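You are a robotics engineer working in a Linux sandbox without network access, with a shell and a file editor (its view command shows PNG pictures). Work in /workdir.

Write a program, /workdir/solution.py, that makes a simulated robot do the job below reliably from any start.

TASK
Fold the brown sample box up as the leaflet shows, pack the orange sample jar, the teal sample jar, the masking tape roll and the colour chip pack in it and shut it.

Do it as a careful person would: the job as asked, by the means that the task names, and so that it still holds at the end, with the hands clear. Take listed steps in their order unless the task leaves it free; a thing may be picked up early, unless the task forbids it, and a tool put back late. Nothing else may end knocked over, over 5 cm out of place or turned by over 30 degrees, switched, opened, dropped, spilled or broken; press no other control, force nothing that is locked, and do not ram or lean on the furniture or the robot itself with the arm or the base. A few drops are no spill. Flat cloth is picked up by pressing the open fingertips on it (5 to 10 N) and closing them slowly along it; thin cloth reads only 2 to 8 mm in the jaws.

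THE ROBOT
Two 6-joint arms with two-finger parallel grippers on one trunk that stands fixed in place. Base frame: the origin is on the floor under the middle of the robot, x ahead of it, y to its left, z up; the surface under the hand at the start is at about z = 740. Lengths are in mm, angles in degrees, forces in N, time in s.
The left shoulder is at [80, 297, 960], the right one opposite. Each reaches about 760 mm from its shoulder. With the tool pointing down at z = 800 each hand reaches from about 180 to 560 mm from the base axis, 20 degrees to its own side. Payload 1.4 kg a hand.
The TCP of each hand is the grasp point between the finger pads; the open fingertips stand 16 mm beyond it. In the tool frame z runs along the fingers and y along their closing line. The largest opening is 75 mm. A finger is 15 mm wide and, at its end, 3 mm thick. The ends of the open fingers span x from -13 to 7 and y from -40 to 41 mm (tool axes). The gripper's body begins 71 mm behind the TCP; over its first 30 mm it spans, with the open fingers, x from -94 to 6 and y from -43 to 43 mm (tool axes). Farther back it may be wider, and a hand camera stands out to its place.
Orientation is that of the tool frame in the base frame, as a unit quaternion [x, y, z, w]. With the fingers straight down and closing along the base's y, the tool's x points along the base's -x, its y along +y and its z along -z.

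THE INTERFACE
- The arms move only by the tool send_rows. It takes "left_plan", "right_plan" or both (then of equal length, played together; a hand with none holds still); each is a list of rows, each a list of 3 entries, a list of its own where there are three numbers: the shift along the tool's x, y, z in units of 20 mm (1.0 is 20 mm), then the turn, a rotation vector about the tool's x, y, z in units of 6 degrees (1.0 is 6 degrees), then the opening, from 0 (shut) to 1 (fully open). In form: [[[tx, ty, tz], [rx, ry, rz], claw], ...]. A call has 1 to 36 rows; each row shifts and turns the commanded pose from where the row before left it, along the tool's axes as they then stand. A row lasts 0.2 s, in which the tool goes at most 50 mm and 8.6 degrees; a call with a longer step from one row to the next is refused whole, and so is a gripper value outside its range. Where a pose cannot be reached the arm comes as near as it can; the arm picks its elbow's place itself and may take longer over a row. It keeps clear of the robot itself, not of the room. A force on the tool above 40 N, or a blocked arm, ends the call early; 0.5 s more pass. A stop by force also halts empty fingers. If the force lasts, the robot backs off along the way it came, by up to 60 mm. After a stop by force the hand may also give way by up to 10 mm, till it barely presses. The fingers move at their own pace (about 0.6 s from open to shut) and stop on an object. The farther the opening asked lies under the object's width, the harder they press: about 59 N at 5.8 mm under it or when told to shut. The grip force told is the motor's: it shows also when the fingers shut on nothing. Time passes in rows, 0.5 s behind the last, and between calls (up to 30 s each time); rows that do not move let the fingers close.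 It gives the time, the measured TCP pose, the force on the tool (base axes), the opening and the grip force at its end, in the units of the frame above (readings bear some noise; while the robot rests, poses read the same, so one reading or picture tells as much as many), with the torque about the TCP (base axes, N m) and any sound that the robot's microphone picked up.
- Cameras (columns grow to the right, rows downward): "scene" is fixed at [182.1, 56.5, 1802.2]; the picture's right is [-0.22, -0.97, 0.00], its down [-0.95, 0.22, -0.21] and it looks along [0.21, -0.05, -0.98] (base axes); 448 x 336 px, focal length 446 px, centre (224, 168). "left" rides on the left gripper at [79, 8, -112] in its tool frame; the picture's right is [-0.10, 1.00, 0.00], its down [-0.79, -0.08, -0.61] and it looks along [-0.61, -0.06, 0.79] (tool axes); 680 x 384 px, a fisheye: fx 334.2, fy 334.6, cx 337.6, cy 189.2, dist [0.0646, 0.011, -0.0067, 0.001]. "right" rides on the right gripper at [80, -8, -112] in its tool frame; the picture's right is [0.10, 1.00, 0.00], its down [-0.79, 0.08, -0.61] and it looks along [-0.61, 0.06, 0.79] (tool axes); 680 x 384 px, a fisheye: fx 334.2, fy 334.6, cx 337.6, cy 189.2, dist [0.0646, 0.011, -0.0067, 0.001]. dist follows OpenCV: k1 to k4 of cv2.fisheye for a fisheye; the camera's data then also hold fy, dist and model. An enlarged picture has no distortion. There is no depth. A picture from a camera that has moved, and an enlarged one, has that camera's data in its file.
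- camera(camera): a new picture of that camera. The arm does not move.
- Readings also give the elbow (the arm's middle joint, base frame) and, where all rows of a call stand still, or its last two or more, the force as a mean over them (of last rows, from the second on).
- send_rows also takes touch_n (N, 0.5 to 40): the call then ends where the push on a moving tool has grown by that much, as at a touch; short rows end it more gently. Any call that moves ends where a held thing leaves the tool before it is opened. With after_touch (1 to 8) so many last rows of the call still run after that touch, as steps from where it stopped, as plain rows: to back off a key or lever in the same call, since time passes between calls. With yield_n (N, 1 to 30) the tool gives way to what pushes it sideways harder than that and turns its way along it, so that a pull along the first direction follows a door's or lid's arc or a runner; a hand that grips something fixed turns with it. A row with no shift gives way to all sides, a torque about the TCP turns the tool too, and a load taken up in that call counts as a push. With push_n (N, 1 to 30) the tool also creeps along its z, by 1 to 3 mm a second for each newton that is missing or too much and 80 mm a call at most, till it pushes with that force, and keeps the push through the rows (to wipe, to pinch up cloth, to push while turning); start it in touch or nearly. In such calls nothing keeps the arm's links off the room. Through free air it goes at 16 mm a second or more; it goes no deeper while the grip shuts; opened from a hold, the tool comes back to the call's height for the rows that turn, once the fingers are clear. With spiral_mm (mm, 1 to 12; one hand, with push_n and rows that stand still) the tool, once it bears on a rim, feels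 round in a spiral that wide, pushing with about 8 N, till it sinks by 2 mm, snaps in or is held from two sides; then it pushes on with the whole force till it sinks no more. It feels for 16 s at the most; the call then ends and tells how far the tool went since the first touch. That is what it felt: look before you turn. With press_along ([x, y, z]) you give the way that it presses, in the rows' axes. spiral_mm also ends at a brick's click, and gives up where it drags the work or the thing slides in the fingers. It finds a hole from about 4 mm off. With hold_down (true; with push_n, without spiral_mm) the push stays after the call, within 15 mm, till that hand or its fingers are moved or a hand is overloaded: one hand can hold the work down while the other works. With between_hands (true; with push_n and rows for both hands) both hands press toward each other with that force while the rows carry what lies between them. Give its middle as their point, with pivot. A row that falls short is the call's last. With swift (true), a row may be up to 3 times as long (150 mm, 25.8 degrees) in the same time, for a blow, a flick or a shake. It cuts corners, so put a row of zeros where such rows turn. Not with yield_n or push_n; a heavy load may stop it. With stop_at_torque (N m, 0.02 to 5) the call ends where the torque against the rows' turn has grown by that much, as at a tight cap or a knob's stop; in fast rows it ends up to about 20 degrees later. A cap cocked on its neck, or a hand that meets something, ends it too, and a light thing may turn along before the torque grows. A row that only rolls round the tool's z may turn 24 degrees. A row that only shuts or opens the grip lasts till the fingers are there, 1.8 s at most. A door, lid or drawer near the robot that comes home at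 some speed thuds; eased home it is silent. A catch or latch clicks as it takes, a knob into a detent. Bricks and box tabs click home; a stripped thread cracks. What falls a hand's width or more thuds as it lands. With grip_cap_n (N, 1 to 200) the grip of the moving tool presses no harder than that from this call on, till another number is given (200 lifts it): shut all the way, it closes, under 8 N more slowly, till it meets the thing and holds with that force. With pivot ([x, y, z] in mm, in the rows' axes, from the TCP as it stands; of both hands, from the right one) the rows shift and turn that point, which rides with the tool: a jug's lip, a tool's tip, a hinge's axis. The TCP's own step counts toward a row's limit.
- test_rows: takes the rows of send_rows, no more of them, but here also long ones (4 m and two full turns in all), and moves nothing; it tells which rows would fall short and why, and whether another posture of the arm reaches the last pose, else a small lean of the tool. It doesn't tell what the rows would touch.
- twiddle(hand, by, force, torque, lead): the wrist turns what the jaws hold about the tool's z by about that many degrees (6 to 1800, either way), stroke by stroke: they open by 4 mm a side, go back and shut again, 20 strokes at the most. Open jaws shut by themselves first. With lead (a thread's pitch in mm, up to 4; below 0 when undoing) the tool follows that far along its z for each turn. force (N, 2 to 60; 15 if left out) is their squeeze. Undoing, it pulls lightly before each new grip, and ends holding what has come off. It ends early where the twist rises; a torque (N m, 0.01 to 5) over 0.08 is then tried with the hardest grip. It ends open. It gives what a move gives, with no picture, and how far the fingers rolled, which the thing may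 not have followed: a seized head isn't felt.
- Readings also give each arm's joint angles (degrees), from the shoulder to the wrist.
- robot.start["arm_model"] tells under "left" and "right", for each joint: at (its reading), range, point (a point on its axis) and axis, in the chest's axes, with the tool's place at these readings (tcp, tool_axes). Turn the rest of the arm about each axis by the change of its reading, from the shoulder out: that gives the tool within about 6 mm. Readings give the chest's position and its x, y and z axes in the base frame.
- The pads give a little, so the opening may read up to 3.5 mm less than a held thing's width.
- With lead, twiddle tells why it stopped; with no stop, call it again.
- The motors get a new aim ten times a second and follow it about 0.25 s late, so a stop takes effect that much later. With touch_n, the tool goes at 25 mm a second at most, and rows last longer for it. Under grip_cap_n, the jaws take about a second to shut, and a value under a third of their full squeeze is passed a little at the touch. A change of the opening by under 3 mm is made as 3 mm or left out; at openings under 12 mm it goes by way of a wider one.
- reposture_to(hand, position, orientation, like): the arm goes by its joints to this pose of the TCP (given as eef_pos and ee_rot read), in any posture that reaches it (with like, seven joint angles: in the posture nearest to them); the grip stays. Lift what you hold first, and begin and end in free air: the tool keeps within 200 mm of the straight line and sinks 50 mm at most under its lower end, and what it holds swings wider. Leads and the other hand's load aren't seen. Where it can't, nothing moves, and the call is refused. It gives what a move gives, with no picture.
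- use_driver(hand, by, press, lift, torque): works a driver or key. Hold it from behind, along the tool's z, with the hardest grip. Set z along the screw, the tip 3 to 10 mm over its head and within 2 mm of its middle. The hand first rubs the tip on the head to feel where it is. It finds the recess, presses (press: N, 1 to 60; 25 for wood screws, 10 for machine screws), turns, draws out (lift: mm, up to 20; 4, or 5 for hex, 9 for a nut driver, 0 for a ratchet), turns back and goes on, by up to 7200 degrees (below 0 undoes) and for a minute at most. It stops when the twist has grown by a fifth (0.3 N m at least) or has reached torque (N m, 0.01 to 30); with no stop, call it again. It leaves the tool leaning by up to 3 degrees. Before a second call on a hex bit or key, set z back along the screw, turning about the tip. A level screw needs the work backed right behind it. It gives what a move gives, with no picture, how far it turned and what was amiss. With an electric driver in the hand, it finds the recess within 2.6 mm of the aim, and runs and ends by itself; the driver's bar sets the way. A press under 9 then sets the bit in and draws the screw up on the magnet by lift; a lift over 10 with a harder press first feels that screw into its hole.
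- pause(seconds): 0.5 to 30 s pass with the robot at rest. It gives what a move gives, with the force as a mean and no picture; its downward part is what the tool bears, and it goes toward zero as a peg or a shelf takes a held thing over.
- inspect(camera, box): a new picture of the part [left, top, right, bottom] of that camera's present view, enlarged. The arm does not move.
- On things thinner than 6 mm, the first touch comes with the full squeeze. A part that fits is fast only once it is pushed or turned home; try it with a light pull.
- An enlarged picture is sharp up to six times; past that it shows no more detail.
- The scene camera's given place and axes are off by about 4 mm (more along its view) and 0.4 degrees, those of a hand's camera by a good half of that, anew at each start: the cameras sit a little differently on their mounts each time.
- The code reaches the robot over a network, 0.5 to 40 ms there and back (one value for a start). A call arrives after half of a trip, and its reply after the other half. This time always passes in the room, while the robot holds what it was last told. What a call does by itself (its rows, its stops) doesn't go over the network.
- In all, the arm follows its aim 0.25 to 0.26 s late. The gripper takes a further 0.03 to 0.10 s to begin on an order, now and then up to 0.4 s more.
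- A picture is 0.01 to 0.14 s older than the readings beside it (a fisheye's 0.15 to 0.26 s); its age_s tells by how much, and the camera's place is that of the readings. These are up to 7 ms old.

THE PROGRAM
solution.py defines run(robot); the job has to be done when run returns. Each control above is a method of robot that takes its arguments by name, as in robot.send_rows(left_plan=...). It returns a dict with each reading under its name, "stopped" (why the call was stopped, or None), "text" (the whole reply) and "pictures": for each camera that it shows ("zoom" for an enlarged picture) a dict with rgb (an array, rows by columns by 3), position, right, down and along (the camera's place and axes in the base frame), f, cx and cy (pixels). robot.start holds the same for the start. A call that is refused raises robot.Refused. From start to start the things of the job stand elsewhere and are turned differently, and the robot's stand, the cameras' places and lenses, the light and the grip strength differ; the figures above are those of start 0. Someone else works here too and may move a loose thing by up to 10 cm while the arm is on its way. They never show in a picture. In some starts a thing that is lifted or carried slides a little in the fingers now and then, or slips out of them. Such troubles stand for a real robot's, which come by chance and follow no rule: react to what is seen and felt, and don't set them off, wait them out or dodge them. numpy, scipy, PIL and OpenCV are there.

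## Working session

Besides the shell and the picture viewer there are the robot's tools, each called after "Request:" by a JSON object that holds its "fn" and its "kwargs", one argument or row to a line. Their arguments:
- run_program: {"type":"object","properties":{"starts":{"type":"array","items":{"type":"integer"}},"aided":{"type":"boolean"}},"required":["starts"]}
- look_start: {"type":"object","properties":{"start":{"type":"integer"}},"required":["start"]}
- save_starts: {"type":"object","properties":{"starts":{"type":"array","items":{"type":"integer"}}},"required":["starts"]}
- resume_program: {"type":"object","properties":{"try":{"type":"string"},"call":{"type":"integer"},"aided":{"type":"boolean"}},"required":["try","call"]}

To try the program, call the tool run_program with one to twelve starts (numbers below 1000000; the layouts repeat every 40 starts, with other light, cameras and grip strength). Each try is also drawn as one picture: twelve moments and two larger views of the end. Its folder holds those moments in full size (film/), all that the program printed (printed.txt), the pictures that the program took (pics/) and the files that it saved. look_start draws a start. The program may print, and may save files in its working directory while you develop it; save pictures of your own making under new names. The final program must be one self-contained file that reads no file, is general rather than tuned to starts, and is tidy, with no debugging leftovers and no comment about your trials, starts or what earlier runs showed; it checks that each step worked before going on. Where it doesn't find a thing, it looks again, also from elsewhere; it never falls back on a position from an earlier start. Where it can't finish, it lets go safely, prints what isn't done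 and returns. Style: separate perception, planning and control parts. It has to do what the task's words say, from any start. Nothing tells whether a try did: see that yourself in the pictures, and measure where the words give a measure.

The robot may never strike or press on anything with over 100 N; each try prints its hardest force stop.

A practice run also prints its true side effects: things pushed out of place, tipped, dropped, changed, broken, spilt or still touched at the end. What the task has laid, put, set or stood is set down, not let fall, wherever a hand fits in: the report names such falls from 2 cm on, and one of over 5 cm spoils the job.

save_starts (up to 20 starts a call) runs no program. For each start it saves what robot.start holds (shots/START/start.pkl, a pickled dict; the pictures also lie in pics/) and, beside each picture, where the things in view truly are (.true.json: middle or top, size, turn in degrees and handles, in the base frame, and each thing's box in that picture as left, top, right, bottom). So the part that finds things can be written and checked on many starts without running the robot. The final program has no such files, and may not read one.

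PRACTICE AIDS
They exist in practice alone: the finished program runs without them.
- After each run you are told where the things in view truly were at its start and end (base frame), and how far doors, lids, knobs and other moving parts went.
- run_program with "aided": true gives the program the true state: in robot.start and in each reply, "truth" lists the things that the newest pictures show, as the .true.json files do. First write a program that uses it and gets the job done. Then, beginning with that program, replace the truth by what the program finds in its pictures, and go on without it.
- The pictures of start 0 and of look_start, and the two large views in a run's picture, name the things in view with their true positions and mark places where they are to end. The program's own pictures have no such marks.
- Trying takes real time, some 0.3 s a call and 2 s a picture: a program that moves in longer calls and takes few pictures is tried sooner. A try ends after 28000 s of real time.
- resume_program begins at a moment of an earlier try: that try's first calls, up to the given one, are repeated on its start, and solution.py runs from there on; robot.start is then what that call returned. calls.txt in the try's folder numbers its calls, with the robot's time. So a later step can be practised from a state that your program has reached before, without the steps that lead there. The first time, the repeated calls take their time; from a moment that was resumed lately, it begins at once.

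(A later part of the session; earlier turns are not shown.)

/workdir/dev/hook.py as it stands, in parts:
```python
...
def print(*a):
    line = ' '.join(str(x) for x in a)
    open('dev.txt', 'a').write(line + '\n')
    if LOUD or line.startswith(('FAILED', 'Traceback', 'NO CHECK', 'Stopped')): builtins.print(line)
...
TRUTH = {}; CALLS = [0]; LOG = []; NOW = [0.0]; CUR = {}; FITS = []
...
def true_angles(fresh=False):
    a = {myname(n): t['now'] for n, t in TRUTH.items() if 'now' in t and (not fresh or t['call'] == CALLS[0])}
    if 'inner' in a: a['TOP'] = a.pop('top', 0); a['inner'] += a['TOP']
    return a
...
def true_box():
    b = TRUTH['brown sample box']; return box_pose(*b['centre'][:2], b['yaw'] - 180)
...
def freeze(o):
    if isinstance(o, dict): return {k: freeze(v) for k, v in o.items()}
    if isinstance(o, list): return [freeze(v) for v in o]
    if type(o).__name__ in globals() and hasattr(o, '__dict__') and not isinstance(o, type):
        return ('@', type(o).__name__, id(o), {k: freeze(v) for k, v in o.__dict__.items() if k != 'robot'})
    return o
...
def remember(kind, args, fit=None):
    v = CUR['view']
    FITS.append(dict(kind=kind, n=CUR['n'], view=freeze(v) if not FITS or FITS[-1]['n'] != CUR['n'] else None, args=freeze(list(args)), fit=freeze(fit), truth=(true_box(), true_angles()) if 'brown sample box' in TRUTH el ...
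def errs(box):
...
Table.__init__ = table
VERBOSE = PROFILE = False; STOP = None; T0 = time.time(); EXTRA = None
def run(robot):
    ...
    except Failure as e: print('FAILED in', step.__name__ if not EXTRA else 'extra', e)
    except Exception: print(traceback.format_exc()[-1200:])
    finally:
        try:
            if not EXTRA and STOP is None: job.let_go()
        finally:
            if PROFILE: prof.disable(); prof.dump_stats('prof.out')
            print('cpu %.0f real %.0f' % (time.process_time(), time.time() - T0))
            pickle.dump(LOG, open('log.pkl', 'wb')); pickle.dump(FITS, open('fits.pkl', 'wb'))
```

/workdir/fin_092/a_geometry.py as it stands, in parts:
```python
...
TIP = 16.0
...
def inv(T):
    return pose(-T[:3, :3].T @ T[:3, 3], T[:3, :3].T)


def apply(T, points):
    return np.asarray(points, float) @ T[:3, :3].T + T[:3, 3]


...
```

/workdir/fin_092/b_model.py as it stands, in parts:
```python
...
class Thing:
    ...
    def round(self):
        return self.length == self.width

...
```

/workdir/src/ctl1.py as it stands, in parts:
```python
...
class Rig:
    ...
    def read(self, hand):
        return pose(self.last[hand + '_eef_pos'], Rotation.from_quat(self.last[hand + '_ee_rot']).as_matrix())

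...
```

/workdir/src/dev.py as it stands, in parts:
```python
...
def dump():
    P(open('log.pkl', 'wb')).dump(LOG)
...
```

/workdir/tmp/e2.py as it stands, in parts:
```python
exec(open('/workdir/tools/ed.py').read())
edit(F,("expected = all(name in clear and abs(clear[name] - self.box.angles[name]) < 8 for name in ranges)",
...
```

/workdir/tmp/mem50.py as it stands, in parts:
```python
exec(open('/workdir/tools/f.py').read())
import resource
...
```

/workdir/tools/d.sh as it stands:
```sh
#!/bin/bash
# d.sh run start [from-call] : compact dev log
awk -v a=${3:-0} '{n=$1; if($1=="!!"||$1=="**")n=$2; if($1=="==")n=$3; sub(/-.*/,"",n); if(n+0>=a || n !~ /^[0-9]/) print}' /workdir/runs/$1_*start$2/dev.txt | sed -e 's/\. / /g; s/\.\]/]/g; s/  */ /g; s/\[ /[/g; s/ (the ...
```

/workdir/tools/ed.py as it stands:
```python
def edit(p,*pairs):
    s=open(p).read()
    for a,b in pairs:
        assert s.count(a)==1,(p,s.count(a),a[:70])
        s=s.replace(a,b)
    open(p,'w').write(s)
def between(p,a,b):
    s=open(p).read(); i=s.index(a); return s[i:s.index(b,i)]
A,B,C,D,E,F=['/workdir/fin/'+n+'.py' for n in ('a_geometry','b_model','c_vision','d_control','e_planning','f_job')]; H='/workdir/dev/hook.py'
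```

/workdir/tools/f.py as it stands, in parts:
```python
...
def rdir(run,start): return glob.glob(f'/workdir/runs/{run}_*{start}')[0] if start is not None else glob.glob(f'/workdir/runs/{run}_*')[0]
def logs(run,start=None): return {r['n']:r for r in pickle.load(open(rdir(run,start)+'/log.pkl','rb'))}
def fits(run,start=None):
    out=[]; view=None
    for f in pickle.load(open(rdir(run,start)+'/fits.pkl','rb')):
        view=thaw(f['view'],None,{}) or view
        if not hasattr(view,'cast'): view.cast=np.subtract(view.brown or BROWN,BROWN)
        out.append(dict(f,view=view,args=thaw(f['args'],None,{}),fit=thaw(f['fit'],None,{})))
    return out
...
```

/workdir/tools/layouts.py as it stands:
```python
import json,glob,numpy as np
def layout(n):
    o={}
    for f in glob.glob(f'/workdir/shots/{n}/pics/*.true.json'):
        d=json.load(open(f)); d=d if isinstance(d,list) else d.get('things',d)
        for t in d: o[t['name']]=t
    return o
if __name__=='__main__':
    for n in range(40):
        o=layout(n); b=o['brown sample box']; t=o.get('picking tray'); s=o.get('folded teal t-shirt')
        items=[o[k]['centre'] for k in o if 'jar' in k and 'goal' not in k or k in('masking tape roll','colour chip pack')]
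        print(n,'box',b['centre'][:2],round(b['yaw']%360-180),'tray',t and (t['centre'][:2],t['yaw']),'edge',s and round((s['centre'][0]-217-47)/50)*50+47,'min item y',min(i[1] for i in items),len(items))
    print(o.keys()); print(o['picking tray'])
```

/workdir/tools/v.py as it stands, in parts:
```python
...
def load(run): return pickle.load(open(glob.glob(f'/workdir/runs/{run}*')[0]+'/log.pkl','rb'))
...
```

```bash
cd /workdir && df -h . | tail -1 && du -sh runs && python3 - <<'E'
exec(open('/workdir/tools/ed.py').read())
edit(H,("    FITS.append(dict(kind=kind, n=CUR['n'], view=freeze(v) if not FITS or FITS[-1]['n'] != CUR['n'] else None, args=freeze(list(args)), fit=freeze(fit), truth=(true_box(), true_angles()) if 'brown sample box' in TRUTH else None))",
"""    if KEEP:
        with open('fits.pkl', 'ab') as f: pickle.dump([dict(kind=kind, n=CUR['n'], view=freeze(v) if not FITS or FITS[-1] != CUR['n'] else None, args=freeze(list(args)), fit=freeze(fit), truth=(true_box(), true_angles()) if 'brown sample box' in TRUTH else None)], f)
    FITS.append(CUR['n'])"""),
("; pickle.dump(FITS, open('fits.pkl', 'wb'))",""),
("VERBOSE = PROFILE = False;","KEEP = True; VERBOSE = PROFILE = False;"))
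edit('/workdir/tools/f.py',("    for f in pickle.load(open(rdir(run,start)+'/fits.pkl','rb')):","""    def stream():
        h=open(rdir(run,start)+'/fits.pkl','rb')
        while True:
            try: yield from pickle.load(h)
            except EOFError: return
    for f in stream():"""))
E
W=150 tools/d.sh 092 15 880 | grep -v heldleft; cat tools/pics.py
```

```text
/dev/vda        252G   20G   62G  24% /
18G	runs
table edge 290.0 right -630.0 tray [505.6 116.4] [208.6 182.4] None
881 thing maskin 0.99 [446 -85] [-2.6 -2.6] 0 uv [43 27]
884 thing colour 1.02 [539 64] [-6.4 -2.1] 0 uv [132 177]
890 did left rating 8 tilt 26 w 35.2
900 did left rating 7 tilt 26 w 48.2
891-900 place left 26 room 24 cost 5 al 0.92/134 [-0.4 -1.2 -0.3 -0.2] 
902 thing colour 0.93 [366 -87] [-3.6 -2 ] 0 uv [-36 23]
906 see 0.94 [396 -108 -0] err [-9 2 -0] 
908 thing orange 0.51 [408 -159] [-8.7 -2.2] 0 uv [12 -51]
908 thing teal s 0.96 [350 -152] [-10.2 1.3] 0 uv [-46 -43]
908 thing maskin 0.27 [428 -155] [-21.2 -72.7] 0 uv [32 -46]
908 thing colour 1.03 [360 -83] [-9.7 2.3] 0 uv [-36 26]
== CK 909 t 1856 next shut real 2163
909-918 carry [400 -170 -10] room 33 cost 0 al 0.96/139 [-1.2 4.3 0.9 -0.1] 
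921 see 0.94 [399 -168 -9] err [-9 -2 -0] near 89/90 far 93/91
922-931 backstop room 46 cost 0 al 0.95/201 [1.6 -4 -3.9 -0.4] 
931-940 lower_lid room 12 cost 0 al 0.91/107 [-3.2 -2.7 -2.3 0.2] 
946 see 0.95 [401 -167 -10] err [-8 -4 -1] lid 64/64 flap 58/58
 flap [98.9 99.5] true [100.1 96.8] L [-1.4 120.7 68 ] back 90
949 see 0.96 [401 -167 -10] err [-8 -4 -1] lid 64/64 flap 61/61
 flap [97.5 97 ] true [98.4 94.9] L [-1.2 98.7 63.7] back 90
952 see 0.97 [400 -168 -10] err [-9 -5 -1] lid 63/63 flap 74/76
 flap [89 95] true [89.7 91.9] L [-1.5 91.1 61.3] back 90
955 see 0.85 [401 -167 -10] err [-8 -5 -1] lid 62/61 flap 94/95
 flap [74.6 90.6] true [75.4 88.9] L [-4.1 76.3 62 ] back 90
966 see 0.86 [400 -153 -8] err [-9 4 0] back 82/86 lid 81/76 flap 78/1?
969 see+ 0.74 [402 -156 -8] err [-7 1 -0] back 85/86 lid 77/76 flap 95/1?
969-977 press_lid room 17 cost 0 al 0.70/105 [-3.4 2.3 -1.3 0.4] 
981 see 0.92 [400 -155 -8] err [-9 2 -0] back 86/86 lid 77/77 flap 87/-6?
984 see+ 0.74 [402 -156 -8] err [-7 1 -0] back 85/86 lid 78/77 flap 95/-6?
984-992 press_lid room 17 cost 0 al 0.69/107 [-3.3 2.1 -1.3 0.4] 
996 see 0.93 [401 -156 -8] err [-8 1 -0] back 86/86 lid 76/76 flap 88/-6?
999 see+ 0.74 [402 -156 -8] err [-7 1 -0] back 85/86 lid 78/76? flap 83/-6?
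1002 see++ 0.66 [403 -156 -8] err [-6 1 0] back 86/86 lid 76/76? flap 86/-6?
== CK 1003 t 2106 next end real 2457
cpu 196 real 2461
exec(open('tools/f.py').read())
import sys
def sheet(run,start,ns,out,cols=3,sc=0.62,over=False):
    F={f['n']:f for f in fits(run,start)}; ims=[]
    for n in ns:
        k=min(F,key=lambda m:abs(m-n)); f=F[k]; im=np.ascontiguousarray(f['view'].rgb[...,::-1]).copy()
        if over and hasattr(f['fit'],'box'):
            for p in Marks(f['view'],f['fit'].box).pixel: cv2.circle(im,p.round().astype(int).tolist(),1,(0,0,255),-1)
        cv2.putText(im,str(k),(5,22),0,0.8,(0,255,255),2); ims.append(cv2.resize(im,None,fx=sc,fy=sc,interpolation=cv2.INTER_AREA))
    while len(ims)%cols: ims.append(ims[0]*0)
    cv2.imwrite(out,np.vstack([np.hstack(ims[i:i+cols]) for i in range(0,len(ims),cols)]))
if __name__=='__main__':
    sheet(sys.argv[1],int(sys.argv[2]),[int(x) for x in sys.argv[4:]],'tmp/s.png',over=sys.argv[3]=='1')
```

```bash
cd /workdir && cat fin/c_vision.py
```

```text
# ---------------------------------------------------------------- perception

def ramp(x, low, high):
    return np.clip((x - low) / (high - low), 0, 1)


def blur(image, sigma):
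    return cv2.GaussianBlur(image.astype(np.float32), (0, 0), sigma)


def sample(image, pixels):
    """Values at pixel positions; zero outside the picture."""
    return ndimage.map_coordinates(image, [pixels[..., 1], pixels[..., 0]], order=1)


BROWN = np.array([0.187, 0.292])


class View:
    """A picture with its camera. `free` marks the pixels that no hand hides, `cast` is the camera's colour cast."""

    def __init__(self, picture, cast=(0, 0)):
        self.rgb = picture['rgb']
        self.T = pose(picture['position'], Rotation.from_matrix(
            np.column_stack([picture['right'], picture['down'], picture['along']])).as_matrix())
        self.f = np.array([picture['f'], picture.get('fy', picture['f'])])
        self.c = np.array([picture['cx'], picture['cy']]) - 0.5
        self.dist = picture.get('dist') if picture.get('model') == 'fisheye' else None
        self.free = np.pad(np.ones(np.array(self.rgb.shape[:2]) - 6, np.float32), 3)
        self.cast = cast

    @property
    def eye(self):
        return self.T[:3, 3]

    def project(self, points):
        p = apply(inv(self.T), points)
        if self.dist is None:
            return p[..., :2] / np.maximum(p[..., 2:], 1e-3) * self.f + self.c
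        r = np.maximum(np.hypot(p[..., 0], p[..., 1]), 1e-9)
        t = np.minimum(np.arctan2(r, p[..., 2]), 1.6)
        return p[..., :2] * (t * self.stretch(t) / r)[..., None] * self.f + self.c

    def stretch(self, t):
        k, t2 = self.dist, t * t
        return 1 + t2 * (k[0] + t2 * (k[1] + t2 * (k[2] + t2 * k[3])))

    def rays(self, pixels):
        m = (np.asarray(pixels, float) - self.c) / self.f
        if self.dist is None:
            d = np.concatenate([m, np.ones_like(m[..., :1])], -1)
        else:
            t = r = np.maximum(np.hypot(m[..., 0], m[..., 1]), 1e-9)
            for _ in range(8):
                t = r / self.stretch(t)
            d = np.concatenate([m * (np.sin(t) / r)[..., None], np.cos(t)[..., None]], -1)
        return unit(d) @ self.T[:3, :3].T

    def on_plane(self, pixels, z):
        d = self.rays(pixels)
        return self.eye + d * ((z - self.eye[2]) / d[..., 2:])

    def hide_hand(self, T, width):
        """Marks the fingers and the body of a hand as hidden."""
        profile = [(0, -6), (20, -23), (40, -40), (54, -58), (64, -78), (72, -98), (82, -98)]
        parts = [list(itertools.product((-96, 8), np.linspace(-50, 50, 5), (-64, -100)))]
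        for side in (1, -1):
            parts.append([(x, side * (width / 2 + y), TIP - s) for s, back in profile
                          for x in (8, back) for y in (0, 3 + 0.33 * s)])
        mask = np.zeros(self.free.shape, np.uint8)
        for part in parts:
            cv2.fillConvexPoly(mask, cv2.convexHull(self.project(apply(T, part)).astype(np.int32)), 1)
        self.free[cv2.dilate(mask, np.ones((15, 15))) > 0] = 0

    def hide(self, points, radius):
        """Marks balls round some points as hidden."""
        for pixel, far in zip(self.project(points), np.linalg.norm(points - self.eye, axis=1)):
            if abs(pixel).max() < 2000:
                cv2.circle(self.free, pixel.astype(int).tolist(), int(self.f[0] * radius / far), 0, -1)

    def chroma(self):
        """Logarithms of red over green and of green over blue, both without the cast, and of the brightness."""
        red, green, blue = np.moveaxis(np.log(blur(self.rgb, 0.6) + 4), -1, 0)
        return red - green - self.cast[0], green - blue - self.cast[1], (red + green + blue) / 3

    def balance(self, blank):
        """Takes the colour cast from the pixels that show the flat blank."""
        red, yellow, light = self.chroma()
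        rows, columns = np.indices(red.shape)
        u, v, _ = np.moveaxis(apply(inv(blank.B), self.on_plane(np.dstack([columns, rows]), TABLE)), -1, 0)
        card = (abs(u) < 80) & (v > -330) & (v < 180) & (self.free > 0)
        card &= (abs(red - BROWN[0]) < 0.2) & (abs(yellow - BROWN[1]) < 0.17) & (light > 4.2)
        if card.sum() > 200:
            self.cast = np.median([red[card], yellow[card]], 1) - BROWN + self.cast


def outline_samples(spacing=5.0):
    """Points along all panels' outlines: panel, place, direction, outward normal, and whether flutes show."""
    rows = []
    for index, (_, _, _, outline) in enumerate(PANELS.values()):
        corners = np.c_[outline, np.zeros(len(outline))]
        for a, b in zip(corners, np.roll(corners, -1, 0)):
            count, along = int(np.linalg.norm(b - a) / spacing), unit(b - a)
            outward = np.cross(along, Z)
            for s in (np.arange(count) + 0.5) / max(count, 1):
                point = a + s * (b - a)
                joined = any(cv2.pointPolygonTest(np.float32(other[3]), (point + 0.7 * outward)[:2].tolist(), False) > 0
                             for other in PANELS.values())
                rows.append((index, point, along, outward, abs(along[1]) > 0.6 and not joined))
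    return [np.array(column) for column in zip(*rows)]


SAMPLES = outline_samples()
CARRIES = np.array([[hinge in lineage(name) for hinge in HINGES] for name in PANELS])


def first_hit(poses, eye, points):
    """Where each ray from the eye meets the card, as a share of the way to its point (inf: nowhere), and its normal there."""
    shares = []
    for name, (normals, offsets) in PLANES.items():
        P = poses[name]
        turned = normals @ P[:3, :3].T
        rate = turned @ (points - eye).T
        share = (offsets - turned @ (eye - P[:3, 3]))[:, None] / np.where(abs(rate) < 1e-9, 1e-9, rate)
        enter, leave = np.where(rate < 0, share, 0).max(0), np.where(rate >= 0, share, np.inf).min(0)
        shares.append(np.where(enter < leave, enter, np.inf))
    return np.min(shares, 0), np.array([poses[name][:3, 2] for name in PLANES])[np.argmin(shares, 0)]


OUTLINE, SHADE, FLUTES = range(3)


class Marks:
    """What a picture should show of a box: its outline, edges before card of another shade, and dark flutes."""

    def __init__(self, view, box, every=1):
        poses = box.poses()
        panel, point, along, outward, fluted = (column[::every] for column in SAMPLES)
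        P = np.array(list(poses.values()))[panel]
        turn = lambda vectors: np.einsum('nij,nj->ni', P[:, :3, :3], vectors)
        point, along, outward, up = turn(point) + P[:, :3, 3], turn(along), turn(outward), P[:, :3, 2]
        sight, distance = unit(view.eye - point), np.linalg.norm(view.eye - point, axis=1)
        facing, above = (sight * outward).sum(1), (sight * up).sum(1)
        face = np.where(facing > 0, -np.sign(above), np.sign(above))[:, None] * up
        rim, away = point + CARD / 2 * face, outward + face
        seen = np.flatnonzero(sample(view.free, view.project(point)) > 0.9)
        probes = np.r_[(rim + 0.4 * away)[seen], (rim + 3 * away)[seen], (point + 0.4 * outward)[seen]]
        share, behind = first_hit(poses, view.eye, probes)
        beside, beyond, edge = (share.reshape(3, -1) - 1) * distance[seen]
        unlike = abs((behind[len(seen):2 * len(seen)] * up[seen]).sum(1)) < 0.8
        flutes = (fluted & (facing * CARD * view.f[0] / distance > 3))[seen] & (edge > 0)
        kinds = [np.isinf(beside) & np.isinf(beyond),
                 np.isfinite(beside + beyond) & (beside > 6) & (beyond > 6) & unlike & ~flutes, flutes]
        self.kind, index = np.nonzero(kinds)
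        index = seen[index]
        self.panel, self.point = panel[index], np.where(self.kind[:, None] == FLUTES, point[index], rim[index])
        self.pixel = view.project(self.point)
        across = unit(view.project(self.point + along[index]) - self.pixel) @ [[0, 1], [-1, 0]]
        outside = view.project(self.point + 0.4 * away[index]) - self.pixel
        self.normal = across * np.sign((across * outside).sum(1))[:, None]
        self.view, self.poses = view, poses

    def jacobian(self):
        """Pixels that each mark moves across itself for each mm and degree of the box's numbers."""
        pull = np.stack([((self.view.project(self.point + 0.1 * axis) - self.pixel) * self.normal).sum(1) * 10
                         for axis in (X, Y, Z)], 1)
        moment, B = np.cross(self.point, pull), self.poses['base']
        swing = lambda point, axis: (moment @ axis - pull @ np.cross(axis, point)) * np.pi / 180
        columns = list((pull @ B[:3, :3]).T) + [swing(B[:3, 3], axis) for axis in B[:3, :3].T]
        for name, carried in zip(HINGES, CARRIES[self.panel].T):
            _, point, axis, _ = PANELS[name]
            columns.append(carried * swing(apply(self.poses[name], [*point, 0]), self.poses[name][:3, :3] @ axis))
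        return np.array(columns).T


ADRIFT = [20, 20, 20, 8, 8, 8]
LEVEL = [20, 20, 1.2, 0.3, 0.3, 8]
HELD = [8, 8, 1.2, 0.3, 0.3, 0.5]
MEASURED = [2.5, 2.5, 1.5, 0.3, 0.3, 0.7]


def foreknowledge(loose, spread=LEVEL):
    """What is known of the box's pose and creases before a picture, as an information matrix."""
    return np.diag(np.array(spread + [12 if name in loose else 1 for name in HINGES], float) ** -2)


class Sight:
    """Fits the model of the box to one picture."""

    def __init__(self, view):
        self.view = view
        red, yellow, light = view.chroma()
        red, yellow = red - BROWN[0], yellow - BROWN[1]
        self.card = (ramp(red, -0.2, -0.04) * ramp(yellow - 1.5 * np.maximum(red, 0), 0.55, 0.3)).astype(np.float32)
        filled = cv2.morphologyEx(light, cv2.MORPH_CLOSE, np.ones((7, 7)))
        self.holes = ramp(filled - light, 0.12, 0.6) * ramp(blur(self.card, 0.8), 0.3, 0.6)
        self.light, self.blurred = light, {}

    def response(self, marks, pixels, scale):
        """How well pixels (marks by alternatives) show their marks, from 0 to 1."""
        if scale not in self.blurred:
            sigma = max(scale, 1.2)
            self.blurred[scale] = (blur(self.card, 0.6 * scale), blur(self.light, 0.6 * scale),
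                                   blur(self.holes, sigma) * (1.5 + 1.2 * sigma))
        card, light, holes = self.blurred[scale]
        step = 1.3 * scale * marks.normal[:, None]
        inner, outer, response = pixels - step, pixels + step, np.zeros(pixels.shape[:2])
        outline, shade, flutes = (marks.kind == kind for kind in (OUTLINE, SHADE, FLUTES))
        inside, outside = sample(card, inner), sample(card, outer)
        contrast = abs(sample(light, inner) - sample(light, outer))
        response[outline] = (inside - outside + 0.7 * inside * ramp(outside, 0.3, 0.6) * contrast / (contrast + 0.25))[outline]
        response[shade] = (contrast / (contrast + 0.12) * ramp((inside + outside) / 2, 0.5, 0.8))[shade]
        response[flutes] = np.tanh(sample(holes, pixels[flutes]))
        return response

    def merit(self, marks, pixels, scale):
        shown = sample(self.view.free, pixels) > 0.9
        return ((self.response(marks, pixels, scale) - 0.3) * shown).sum(0)

    def seek_place(self, box, reach, turn, scale):
        """The best place on the table within a reach and a turn of the present one."""
        marks = Marks(self.view, box, every=2)
        spacing = scale * np.linalg.norm(self.view.eye - box.at(0, 0)) / self.view.f[0]
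        steps = lambda limit, step: np.linspace(-limit, limit, 2 * int(limit / step + 1) + 1)
        shifts = np.array(list(itertools.product(steps(reach, spacing), steps(reach, spacing), [0])))
        middle, found = marks.point.mean(0) if len(marks.point) else box.at(0, 0), []
        for angle in steps(turn, 0.35 * spacing):
            D = about(middle, Z, angle)
            merit = self.merit(marks, self.view.project(apply(D, marks.point)[:, None] + shifts), scale)
            merit -= 0.5 * (np.linalg.norm(shifts, axis=1) / reach + abs(angle) / turn)
            found.append((merit.max(), angle, pose(shifts[merit.argmax()]) @ D))
        return box.changed(max(found, key=lambda entry: entry[:2])[2] @ box.B)

    def seek_angles(self, box, ranges, earlier):
        """The best angles of some creases by this picture and earlier ones, each with the pose that it gave the box."""
        def merit(angles):
            marks = [(sight, Marks(sight.view, box.changed(B, **angles), every=2)) for sight, B in [(self, box.B), *earlier]]
            return (sum(sight.merit(each, each.pixel[:, None], 3)[0] for sight, each in marks)
                    - 0.01 * sum(abs(angle - box.angles[name]) for name, angle in angles.items()))

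        angles = {name: box.angles[name] for name in ranges}
        for name, (low, high) in list(ranges.items()) * min(len(ranges), 2):
            step = 2 if name in ('back', 'lid') else 4
            angles = max(({**angles, name: angle} for angle in np.arange(low, high + step, step)), key=merit)
        return box.changed(**angles)

    def locate(self, box, loose, ranges, earlier=(), held=False):
        """Finds the box, first near where it is expected; `ranges` gives creases that may be anywhere between two angles.

        A box that a hand holds cannot have turned.
        """
        fits, guesses, turn = [], [box], 1 if held else 6
        if len(ranges) > 1:
            guesses += [box.changed(**dict(zip(ranges, angles)))
                        for angles in itertools.product(*(np.linspace(*span, 4)[1:3] for span in ranges.values()))]
        for wide in (False, True):
            if not any(fit.share() > 0.72 for fit in fits):
                places = [self.seek_place(self.seek_place(guess, 20 * turn + 10, 5 * turn, 12) if wide else guess, 18, turn, 5)
                          for guess in guesses]
                states = places[:1] + [self.seek_angles(placed, ranges, earlier) for placed in places if ranges]
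                fits += [self.refine(state, loose, HELD if held else LEVEL) for state in states]
        return max(fits, key=lambda fit: fit.found.sum() - 0.7 * len(fit.found))

    def align(self, box):
        """Finds the box where another look, which may have been the other hand's, has just shown it."""
        near = self.refine(box, spread=MEASURED, radii=(12, 8, 5, 3, 2))
        wide = self.refine(self.seek_place(near.box, 20, 2, 4), spread=MEASURED) if near.share() < 0.75 else near
        return wide if wide.share() > near.share() + 0.15 else near

    def locate_flat(self, box, wide):
        """Finds the flat blank when the camera's height and tilt are in doubt too."""
        if wide:
            box = self.seek_place(box, 120, 20, 14)
        return self.refine(self.seek_place(box, 25, 6, 7), spread=ADRIFT, radii=(24, 16, 10, 6, 4, 3, 2))

    def refine(self, box, loose=(), spread=LEVEL, radii=(8, 5, 3, 2)):
        """Least squares on the marks."""
        prior = foreknowledge(loose, spread)
        total = np.zeros(len(prior))
        for radius in radii:
            marks = Marks(self.view, box)
            offsets = np.arange(-radius, radius + 0.1, 0.25)
            pixels = marks.pixel[:, None] + offsets[:, None] * marks.normal[:, None]
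            response = self.response(marks, pixels, 1) * (sample(self.view.free, pixels) > 0.9)
            best = (response * (1 - 0.3 * (offsets / radius) ** 2)).argmax(1)
            near = np.maximum(response - 0.7 * response[np.arange(len(best)), best, None], 0)
            near *= abs(offsets - offsets[best, None]) < 2.1
            miss = (near * offsets).sum(1) / np.maximum(near.sum(1), 1e-9)
            trust = ramp(response.max(1), 0.25, 0.6) * np.where(marks.kind == OUTLINE, 1, 0.6)
            J, change = marks.jacobian(), np.zeros(len(prior))
            for _ in range(6):
                weight = trust / (1 + ((miss - J @ change) / (0.3 + 0.2 * radius)) ** 2)
                information = J.T @ (J * weight[:, None]) + prior
                change = np.linalg.solve(information, J.T @ (weight * miss) - prior @ total)
            total += change
            box = Box(box.B @ nudge(change), {name: box.angles[name] + turn for name, turn in zip(HINGES, change[6:])})
        found = (trust > 0.2) & (abs(miss - J @ change) < 1.3)
        return Fit(box, np.linalg.inv(information), marks.panel, found)


class Fit:
    """A box as fitted to a picture."""

    def __init__(self, box, covariance, panels, found):
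        self.box, self.covariance, self.panels, self.found = box, covariance, panels, found

    def share(self, name=None):
        """Share of the marks that were found: of all, or of those that a crease carries."""
        chosen = CARRIES[self.panels, HINGES.index(name)] if name else np.ones(len(self.found), bool)
        return self.found[chosen].sum() / (chosen.sum() + 2)

    def spread(self, name):
        index = 6 + HINGES.index(name)
        return np.sqrt(self.covariance[index, index])

    @property
    def firm(self):
        deviation = np.sqrt(np.diag(self.covariance))
        return self.share() > 0.55 and deviation[:2].max() < 1.5 and deviation[5] < 0.7


GRID = 5.0
MAP_X, MAP_Y = np.arange(50, 900, GRID), np.arange(-800, 600, GRID)


def top_map(view, image, z=TABLE):
    """An image of a view laid out on a level plane, rows along x and columns along y."""
    points = np.stack(np.broadcast_arrays(MAP_X[:, None], MAP_Y, z), -1)
    return sample(image * view.free, view.project(points))


def find_blank(view):
    """The flat blank in a picture of the whole table, which is balanced by it."""
    view.balance(match_blank(view))
    return match_blank(view)


def match_blank(view):
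    card = 2 * top_map(view, Sight(view).card).astype(np.float32) - 0.7
    found = []
    for turn in range(-70, 71, 2):
        shape = np.zeros((161, 161), np.uint8)
        for panel in PANELS.values():
            corners = np.array(panel[3]) @ rot(Z, turn)[:2, :2].T / GRID + 80
            cv2.fillConvexPoly(shape, np.round(corners[:, ::-1] * 16).astype(np.int32), 1, shift=4)
        template = 3.0 * shape - 2.0 * cv2.dilate(shape, np.ones((9, 9)))
        merit = cv2.filter2D(card, -1, template, borderType=cv2.BORDER_CONSTANT)
        i, j = np.unravel_index(merit.argmax(), merit.shape)
        found.append((merit[i, j] / shape.sum(), MAP_X[i], MAP_Y[j], turn))
    return Box(box_pose(*max(found)[1:]))


def largest_patch(mask):
    labels, count = ndimage.label(mask)
    return labels == 1 + np.argmax(np.bincount(labels.ravel(), minlength=2)[1:]) if count else mask


class Table:
    """The free part of the table: bounded by its front edge, the right edge of the mat, the tray and the yellow cloth."""

    def __init__(self, views):
        green = blue = False
        votes = 0
        for view in views:
            red, yellow, light = view.chroma()
            steep = np.hypot(MAP_X[:, None] - view.eye[0], MAP_Y - view.eye[1]) < 2.2 * (view.eye[2] - TABLE)
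            green |= steep & (top_map(view, (red < -0.22) & (yellow > 0.08) & (yellow < 0.5) & (light > 3.3)) > 0.5)
            blue |= steep & (top_map(view, (red < -0.22) & (yellow < -0.25) & (light > 3.0), TABLE + 8) > 0.5)
            votes += steep * top_map(view, 2.0 * ((yellow > 0.68) & (red < 0.45) & (light > 3.0)) - 1, TABLE + 10)
        green, blue, cloth = (ndimage.binary_opening(mask, np.ones((3, 3))) for mask in (green, blue, votes > 0.5))
        self.cloth = np.argwhere(cloth) * GRID + [MAP_X[0], MAP_Y[0]]
        rows, columns = np.flatnonzero(green.sum(1) * GRID > 70), np.flatnonzero(green.sum(0) * GRID > 70)
        i, j = np.nonzero(largest_patch(ndimage.binary_closing(blue, np.ones((5, 5)))))
        if min(len(rows), len(columns)) * GRID < 200 or len(i) * GRID ** 2 < 12000:
            raise Failure('the mat or the tray was not found')
        self.edge, self.right = MAP_X[rows[0]] - 30, MAP_Y[columns[0]]
        self.tray = cv2.boxPoints(cv2.minAreaRect(np.float32(np.c_[MAP_X[i], MAP_Y[j]]))).astype(float)

    def from_tray(self, points):
        normals, offsets = panel_planes(self.tray)
        return (points[..., :2] @ normals[:4, :2].T - offsets[:4]).max(-1)

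    def trespass(self, points):
        """How far sets of points reach beyond the free part, at the back or toward the tray."""
        return np.maximum(points[..., 0] - self.edge - 380, 28 - self.from_tray(points)).max(-1)

    def clearance(self, points):
        """About how far the nearest of some points is from what lies to the left of the tray."""
        return np.maximum(self.tray[:, 1].max() + 12 - points[:, 1], points[:, 2] - TABLE - 68).min()


PAINTS = {'orange': (0.62, 0.9, 0.17, 0.4), 'teal': (-0.95, 0.0, 0.35, 0.14), 'cream': (0.1, 0.32, 0.08, 0.13),
          'yellow': (0.15, 1.3, 0.16, 0.45), 'pink': (0.42, -0.13, 0.16, 0.16)}


def paint_map(paint, red, yellow, light):
    """How much a map shows of a paint on a top face, which is brighter than the sides next to it, however vivid it is."""
    usual_red, usual_yellow, red_range, yellow_range = PAINTS[paint]
    like = ramp(np.hypot((red.clip(-1, 0.68) - usual_red) / red_range, (yellow.clip(-1, 1.15) - usual_yellow) / yellow_range), 2, 1)
    brightest = ndimage.maximum_filter(blur(light * (like > 0.5), 1.5), 31)
    return like * ramp(light - brightest, -0.4, -0.15)


def pattern_kernel(thing, paint, turn, step, foot):
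    """Weights with which one paint counts around the middle of a thing's top; its side, down to the foot, is left out."""
    x, y = np.mgrid[-24:25, -24:25] * step
    a, b, r, kernel = x * cos(turn) + y * sin(turn), y * cos(turn) - x * sin(turn), np.hypot(x, y), 0
    down = np.clip((x * foot[0] + y * foot[1]) / (foot @ foot + 1e-9), 0, 1)
    side = (np.hypot(x - down * foot[0], y - down * foot[1]) < thing.width / 2) & (r > thing.width / 2)
    for _, weight, shape in (part for part in thing.pattern if part[0] == paint):
        if len(shape) == 2:
            depth = np.where(side, -step, np.minimum(r - shape[0], shape[1] - r))
        else:
            depth = np.minimum(shape[1] / 2 - abs(a - shape[0]), shape[2] / 2 - abs(b))
        region = ramp(depth, -step / 2, step / 2)
        kernel = kernel + weight * region / region.sum()
    return kernel


def seek_thing(view, thing, box, middle, reach):
    """The best match of a thing's top within a reach of a point: its merit, up to 1, and the thing's pose."""
    step, floor = 1.5, TABLE + CARD
    span = (np.arange(3 * int(reach / 2.25 + 16)) + 0.5) * step - reach - 36
    points = np.stack(np.broadcast_arrays(middle[0] + span[:, None], middle[1] + span, floor + thing.height), -1)
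    pixels = view.project(points)
    unhidden = first_hit(box.poses(), view.eye, points[1::3, 1::3].reshape(-1, 3))[0] > 1
    free = sample(view.free, pixels) * unhidden.reshape(len(span) // 3, -1).repeat(3, 0).repeat(3, 1)
    chroma = [sample(image, pixels) for image in view.chroma()]
    maps = {part[0]: np.float32(paint_map(part[0], *chroma) * free + 0.25 * (1 - free)) for part in thing.pattern}
    found, foot = [], (view.eye - middle)[:2] * thing.height / (view.eye[2] - floor)
    for turn in (0,) if thing.round else range(0, 360, 4):
        merit = sum(cv2.filter2D(image, -1, pattern_kernel(thing, paint, turn, step, foot)) for paint, image in maps.items())
        index = np.unravel_index(merit.argmax(), merit.shape)
        found.append((merit[index], turn, pose([*points[index][:2], floor], rot(Z, turn))))
    return max(found, key=lambda entry: entry[:2])[::2]


class Fingertip:
    """One open fingertip as its hand's camera shows it: dark against the brightest ground seen so far."""

    def __init__(self, side, mount):
        self.middle = np.array([2.8, 39.8 * side, 12.0])
        sight = unit(self.middle - mount[:3, 3])
        up = unit(Z - sight * sight[2])
        across, down = np.meshgrid(np.arange(-18, 18, 0.25), np.arange(15, -19, -0.25))
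        self.points = apply(inv(mount), self.middle + across[..., None] * np.cross(up, sight) + down[..., None] * up)
        self.patch = 0

    def add(self, view):
        self.patch = np.maximum(self.patch, sample(blur(view.rgb[..., 0], 0.5), view.project(apply(view.T, self.points))))
        dark = largest_patch(self.patch < np.percentile(self.patch, [8, 60]).mean())
        self.ray = unit(self.points[dark & (np.cumsum(dark.sum(1)) < 800)[:, None]].mean(0))

    def miss(self, mount):
        return np.cross(mount[:3, :3] @ self.ray, self.middle - mount[:3, 3])


class Calibration:
    """Joint offsets and camera mount of one arm, from its pictures of the blank and of its own fingertips."""

    def __init__(self, hand, mount):
        self.hand, self.given, self.mount = hand, mount, mount
        self.numbers, self.samples, self.places, self.casts = np.zeros(12), [], [], []
        self.tips = [Fingertip(side, mount) for side in (1, -1)]

    @property
    def offset(self):
        return self.numbers[:6]

    @property
    def cast(self):
        return np.median(self.casts or [(0, 0)], 0)

    def correct(self, picture, width):
        """The view of a picture from where the camera truly was."""
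        view = View(picture, self.cast)
        view.q = joints(self.hand, view.T @ inv(self.given))
        T = chain(self.hand, view.q + self.offset)
        view.T = T @ self.mount
        view.hide_hand(T, width)
        return view

    def begin(self, box, doubt):
        """The pictures that follow show the blank at one place, known so far to within some mm."""
        self.places.append((np.array(box.place), doubt * np.array([1, 1, 0.2])))

    def add(self, view, fit):
        """Takes in a picture and gives the place of the blank."""
        B = fit.box.B
        _, points, directions = linkage(self.hand, view.q + self.offset)
        play = 0.2 * np.c_[np.cross(directions, B[:3, 3] - points) @ B[:3, :3] * np.pi / 180, directions @ B[:3, :3]]
        covariance = fit.covariance[:6, :6] + play.T @ play + np.diag([0.3] * 3 + [0.1] * 3) ** 2
        self.samples.append((view.q, inv(view.T) @ B, np.linalg.inv(np.linalg.cholesky(covariance)), len(self.places) - 1))
        guess, doubt = (np.array(column) for column in zip(*self.places))
        view.balance(fit.box)
        self.casts.append(view.cast)
        for tip in self.tips:
            tip.add(view)

        def misses(x):
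            places, mount = x[12:].reshape(-1, 3), self.given @ nudge(x[6:12])
            rows = [x[:12] / np.repeat([3, 2, 0.3], [6, 3, 3]), ((places - guess) / doubt).ravel()]
            rows += [tip.miss(mount) / 0.25 for tip in self.tips if len(self.samples) > 2]
            for q, seen, weight, index in self.samples:
                E = inv(box_pose(*places[index])) @ chain(self.hand, q + x[:6]) @ mount @ seen
                rows.append(weight @ np.r_[E[:3, 3], rotvec(E[:3, :3])])
            return np.concatenate(rows)

        x = least_squares(misses, np.r_[self.numbers, guess.ravel()], loss='soft_l1', f_scale=2, ftol=1e-4).x
        self.numbers, self.mount = x[:12], self.given @ nudge(x[6:12])
        return Box(box_pose(*x[-3:]))
```

```bash
cd /workdir && python3 tools/pics.py 092 15 0 946 949 952 955 966 969 981 996 1002; grep -n "95[5-9] \|96[0-4] " runs/092_start15/calls.txt
```

```text
955:955 1936.2 s camera
956:956 1937.9 s send_rows
957:957 1939.4 s send_rows
958:958 1942.2 s send_rows
959:959 1943.2 s send_rows
960:960 1953.9 s pause
961:961 1958.7 s send_rows
962:962 1964.6 s send_rows
963:963 1968.9 s send_rows
964:964 1977.0 s send_rows
```

View /workdir/tmp/s.png

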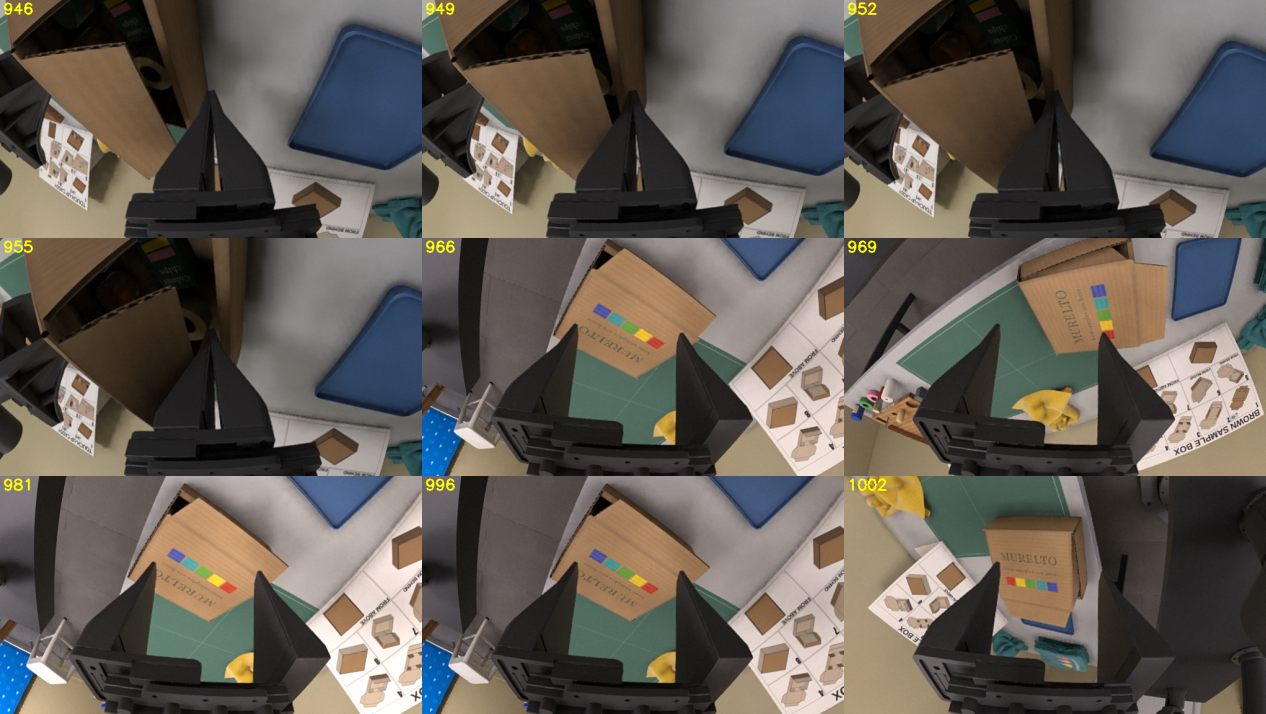

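```bash
cd /workdir && cat > tmp/cl.py <<'E'
exec(open('/workdir/tools/f.py').read())
run=sys.argv[1]
for s in sys.argv[2:]:
    L=logs(run,'start'+s); F=fits(run,'start'+s)
    W=[f for f in F if f['kind']=='locate' and f['args'][1]==['lid','flap']]
    last=[f for f,g in zip(W,W[1:]+[None]) if g is None or g['n']>f['n']+8]
    for f in last:
        B=f['fit'].box.B; n0=f['n']
        R=[g for g in F if g['kind']=='align' and g['n']<n0][-1]['fit'].box.B
        print('start',s,'true',{k:round(v) for k,v in f['truth'][1].items() if k in('back','lid','flap','front','inner','near wing','far wing','near','far')})
        for n in range(n0-1,n0+8):
            r=L[n]
            if r['control']!='send_rows' and r['control']!='pause': continue
            l=r['arms']['left']; x=r['arms']['right']
            lt=apply(inv(B)@l['at'],TIP*Z); lg=apply(inv(B)@l['goal'],TIP*Z)
            sg=np.sign(x['at'][:3,1]@R[:3,1])
            up=lambda T: apply(inv(R)@T,[0,sg*38.5,TIP])[1:]; lo=lambda T: apply(inv(R)@T,[0,-sg*38.5,TIP])[1:]
            print(n,r['control'][:5],'L',lt[1:],lg[1:],'F',(np.array(l['force'])@B[:3,:3]).round()[1:],'| R up',up(x['at']),up(x['goal']),'lo',lo(x['at']),'F',(np.array(x['force'])@B[:3,:3]).round()[1:])
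E
python3 tmp/cl.py 092 15 18 66 46 2
```

```text
start 15 true {'near': 90, 'front': 90, 'inner': 179, 'back': 90, 'near wing': 91, 'lid': 61, 'far wing': 89, 'far': 91, 'flap': 95}
954 pause L [76.3 62. ] [74.3 63.1] F [ 8. -0.] | R up [-33.1  81.7] [-32.   82.2] lo [-94.6  35.4] F [-3.  4.]
956 send_ L [74.8 58.9] [74.3 56.1] F [3. 2.] | R up [-33.3  81.4] [-32.   82.2] lo [-95.   35.2] F [-2.  4.]
957 send_ L [75.4 50.7] [74.3 56.1] F [ 3. -1.] | R up [-29.6  75.9] [-25.8  64.9] lo [-100.5   46. ] F [-7. 11.]
958 send_ L [114.1  84.9] [100.4 100.7] F [ 2. -4.] | R up [-25.9  75.8] [-25.8  64.9] lo [-97.1  46.3] F [-2.  9.]
959 send_ L [122.1  83.1] [100.4 100.7] F [ 1. -3.] | R up [-24.1  59.1] [-24.6  54.2] lo [-98.9  40.8] F [-1.  7.]
960 pause L [108.2  95.3] [100.4 100.7] F [ 0. -2.] | R up [-24.7  56.2] [-24.6  54.2] lo [-99.8  39.1] F [-2. 10.]
961 send_ L [107.5  96.4] [100.4 100.7] F [ 0. -3.] | R up [-68.8 143.6] [-69.6 144.2] lo [-143.9  126.7] F [ 1. -2.]
962 send_ L [586.  249.2] [586.  246.8] F [2. 2.] | R up [-69.3 144.5] [-69.6 144.2] lo [-144.4  127.8] F [ 1. -2.]
start 18 true {'front': 90, 'inner': 179, 'near': 91, 'far': 89, 'back': 90, 'near wing': 93, 'lid': 59, 'far wing': 89, 'flap': 92}
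844 pause L [74.7 64.6] [75.7 64.6] F [6. 0.] | R up [-32.4  81.7] [-32.   82.2] lo [-94.3  35.8] F [-3.  2.]
846 send_ L [72.2 58.8] [75.7 55.1] F [2. 2.] | R up [-33.1  80.9] [-32.   82.2] lo [-95.1  35.3] F [-2.  2.]
847 send_ L [76.5 49.6] [75.7 55.1] F [ 2. -0.] | R up [-27.   76.5] [-25.8  64.9] lo [-97.5  45.5] F [-8. 13.]
848 send_ L [114.6  88.1] [101.1  99.7] F [ 2. -4.] | R up [-23.1  76. ] [-25.8  64.9] lo [-93.9  45.7] F [-3. 10.]
849 send_ L [118.7  87.9] [101.1  99.7] F [ 1. -3.] | R up [-19.1  55.3] [-24.6  54.2] lo [-93.6  35.7] F [-2. 13.]
850 pause L [108.2  96.5] [101.1  99.7] F [ 0. -2.] | R up [-19.6  55.6] [-24.6  54.2] lo [-94.2  36.4] F [-2. 11.]
851 send_ L [107.6  97.3] [101.1  99.7] F [ 1. -1.] | R up [-69.5 142.4] [-69.6 144.2] lo [-144.7  125.8] F [ 1. -4.]
852 send_ L [565.5 248.1] [567.6 249.2] F [-1. -2.] | R up [-70.1 143.4] [-69.6 144.2] lo [-145.3  126.7] F [ 1. -3.]
start 66 true {'near': 89, 'front': 90, 'inner': 179, 'back': 90, 'near wing': 91, 'lid': 63, 'far wing': 90, 'far': 89, 'flap': 100}
845 pause L [73.9 62.5] [74.4 68.4] F [ 9. -1.] | R up [-32.7  81.7] [-32.   82.2] lo [-94.   35.1] F [-3.  3.]
847 send_ L [71.5 56.3] [74.4 60.8] F [1. 2.] | R up [-33.3  80.9] [-32.   82.2] lo [-94.8  34.7] F [-2.  1.]
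848 send_ L [76.9 45.4] [74.4 60.8] F [3. 1.] | R up [-25.2  72.5] [-25.8  64.9] lo [-95.9  41.9] F [-6. 11.]
849 send_ L [101.4  82.7] [101.5  95.5] F [-4. -2.] | R up [-25.   66.8] [-25.8  64.9] lo [-96.7  38.9] F [-1.  7.]
850 send_ L [100.9  85.5] [101.5  95.5] F [-5. -1.] | R up [-23.3  52.8] [-24.6  54.2] lo [-98.5  36.1] F [0. 4.]
851 pause L [101.9  86.8] [101.5  95.5] F [-3. -1.] | R up [-24.   52.8] [-24.6  54.2] lo [-99.3  36.5] F [1. 5.]
852 send_ L [101.9  87.4] [101.5  95.5] F [-3. -0.] | R up [-69.3 140.5] [-69.6 144.2] lo [-144.6  124.2] F [ 0. -3.]
853 send_ L [652.3 250. ] [653.4 247.2] F [2. 3.] | R up [-69.5 141.5] [-69.6 144.2] lo [-144.8  125.2] F [ 1. -3.]
start 46 true {'near': 89, 'front': 90, 'inner': 179, 'back': 90, 'near wing': 88, 'lid': 65, 'far wing': 89, 'far': 89, 'flap': 103}
855 pause L [73.9 64.9] [68.8 68.5] F [ 6. -1.] | R up [-30.3  82.4] [-32.   82.2] lo [-91.7  35.9] F [-3.  3.]
857 send_ L [70.2 61.5] [68.8 58.6] F [3. 3.] | R up [-30.7  82.1] [-32.   82.2] lo [-92.1  35.7] F [-2.  1.]
858 send_ L [75.4 51.7] [68.8 58.6] F [ 3. -0.] | R up [-26.7  67.1] [-25.8  64.9] lo [-97.7  37.2] F [-4. 11.]
859 send_ L [101.   98.3] [ 99.7 101.7] F [-1. -3.] | R up [-27.   56.5] [-25.8  64.9] lo [-98.9  29. ] F [-1.  4.]
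860 send_ L [101.9  98.4] [ 99.7 101.7] F [ 0. -3.] | R up [-26.6  53.9] [-24.6  54.2] lo [-101.4   35.6] F [-3. 13.]
861 pause L [101.3 100.5] [ 99.7 101.7] F [-1. -2.] | R up [-26.5  53.8] [-24.6  54.2] lo [-101.4   35.9] F [-3. 12.]
862 send_ L [100.9 101.1] [ 99.7 101.7] F [-1. -3.] | R up [-68.7 139. ] [-69.6 144.2] lo [-144.   122.6] F [ 1. -3.]
863 send_ L [528.8 254.4] [530.1 250. ] F [1. 0.] | R up [-69.  139.6] [-69.6 144.2] lo [-144.3  123.3] F [ 0. -3.]
start 2 true {'near': 89, 'front': 90, 'inner': 179, 'back': 90, 'near wing': 90, 'lid': 63, 'far wing': 89, 'flap': 96, 'far': 90}
912 pause L [76.4 64.8] [74.  67.7] F [ 7. -1.] | R up [-34.4  81.3] [-32.   82.2] lo [-96.3  35.6] F [-3.  2.]
914 send_ L [74.2 61.9] [74.  57.9] F [2. 2.] | R up [-34.5  81.3] [-32.   82.2] lo [-96.4  35.6] F [-2.  1.]
915 send_ L [78.  51.6] [74.  57.9] F [3. 0.] | R up [-26.8  70.9] [-25.8  64.9] lo [-97.7  41. ] F [-3.  9.]
916 send_ L [103.6  97.6] [102.7 101.6] F [ 0. -3.] | R up [-26.5  61.4] [-25.8  64.9] lo [-98.6  34.2] F [-1.  6.]
917 send_ L [104.1  97.2] [102.7 101.6] F [-1. -3.] | R up [-26.2  53.8] [-24.6  54.2] lo [-101.3   36.5] F [-2. 11.]
918 pause L [103.7  99.1] [102.7 101.6] F [-1. -2.] | R up [-26.4  53.7] [-24.6  54.2] lo [-101.6   37. ] F [-2. 10.]
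919 send_ L [103.5  99.7] [102.7 101.6] F [-0. -2.] | R up [-70.3 142. ] [-69.6 144.2] lo [-145.5  125.6] F [ 1. -3.]
920 send_ L [535.7 251.4] [534.3 249.2] F [-0. -1.] | R up [-70.4 143.2] [-69.6 144.2] lo [-145.6  126.8] F [ 0. -3.]
```

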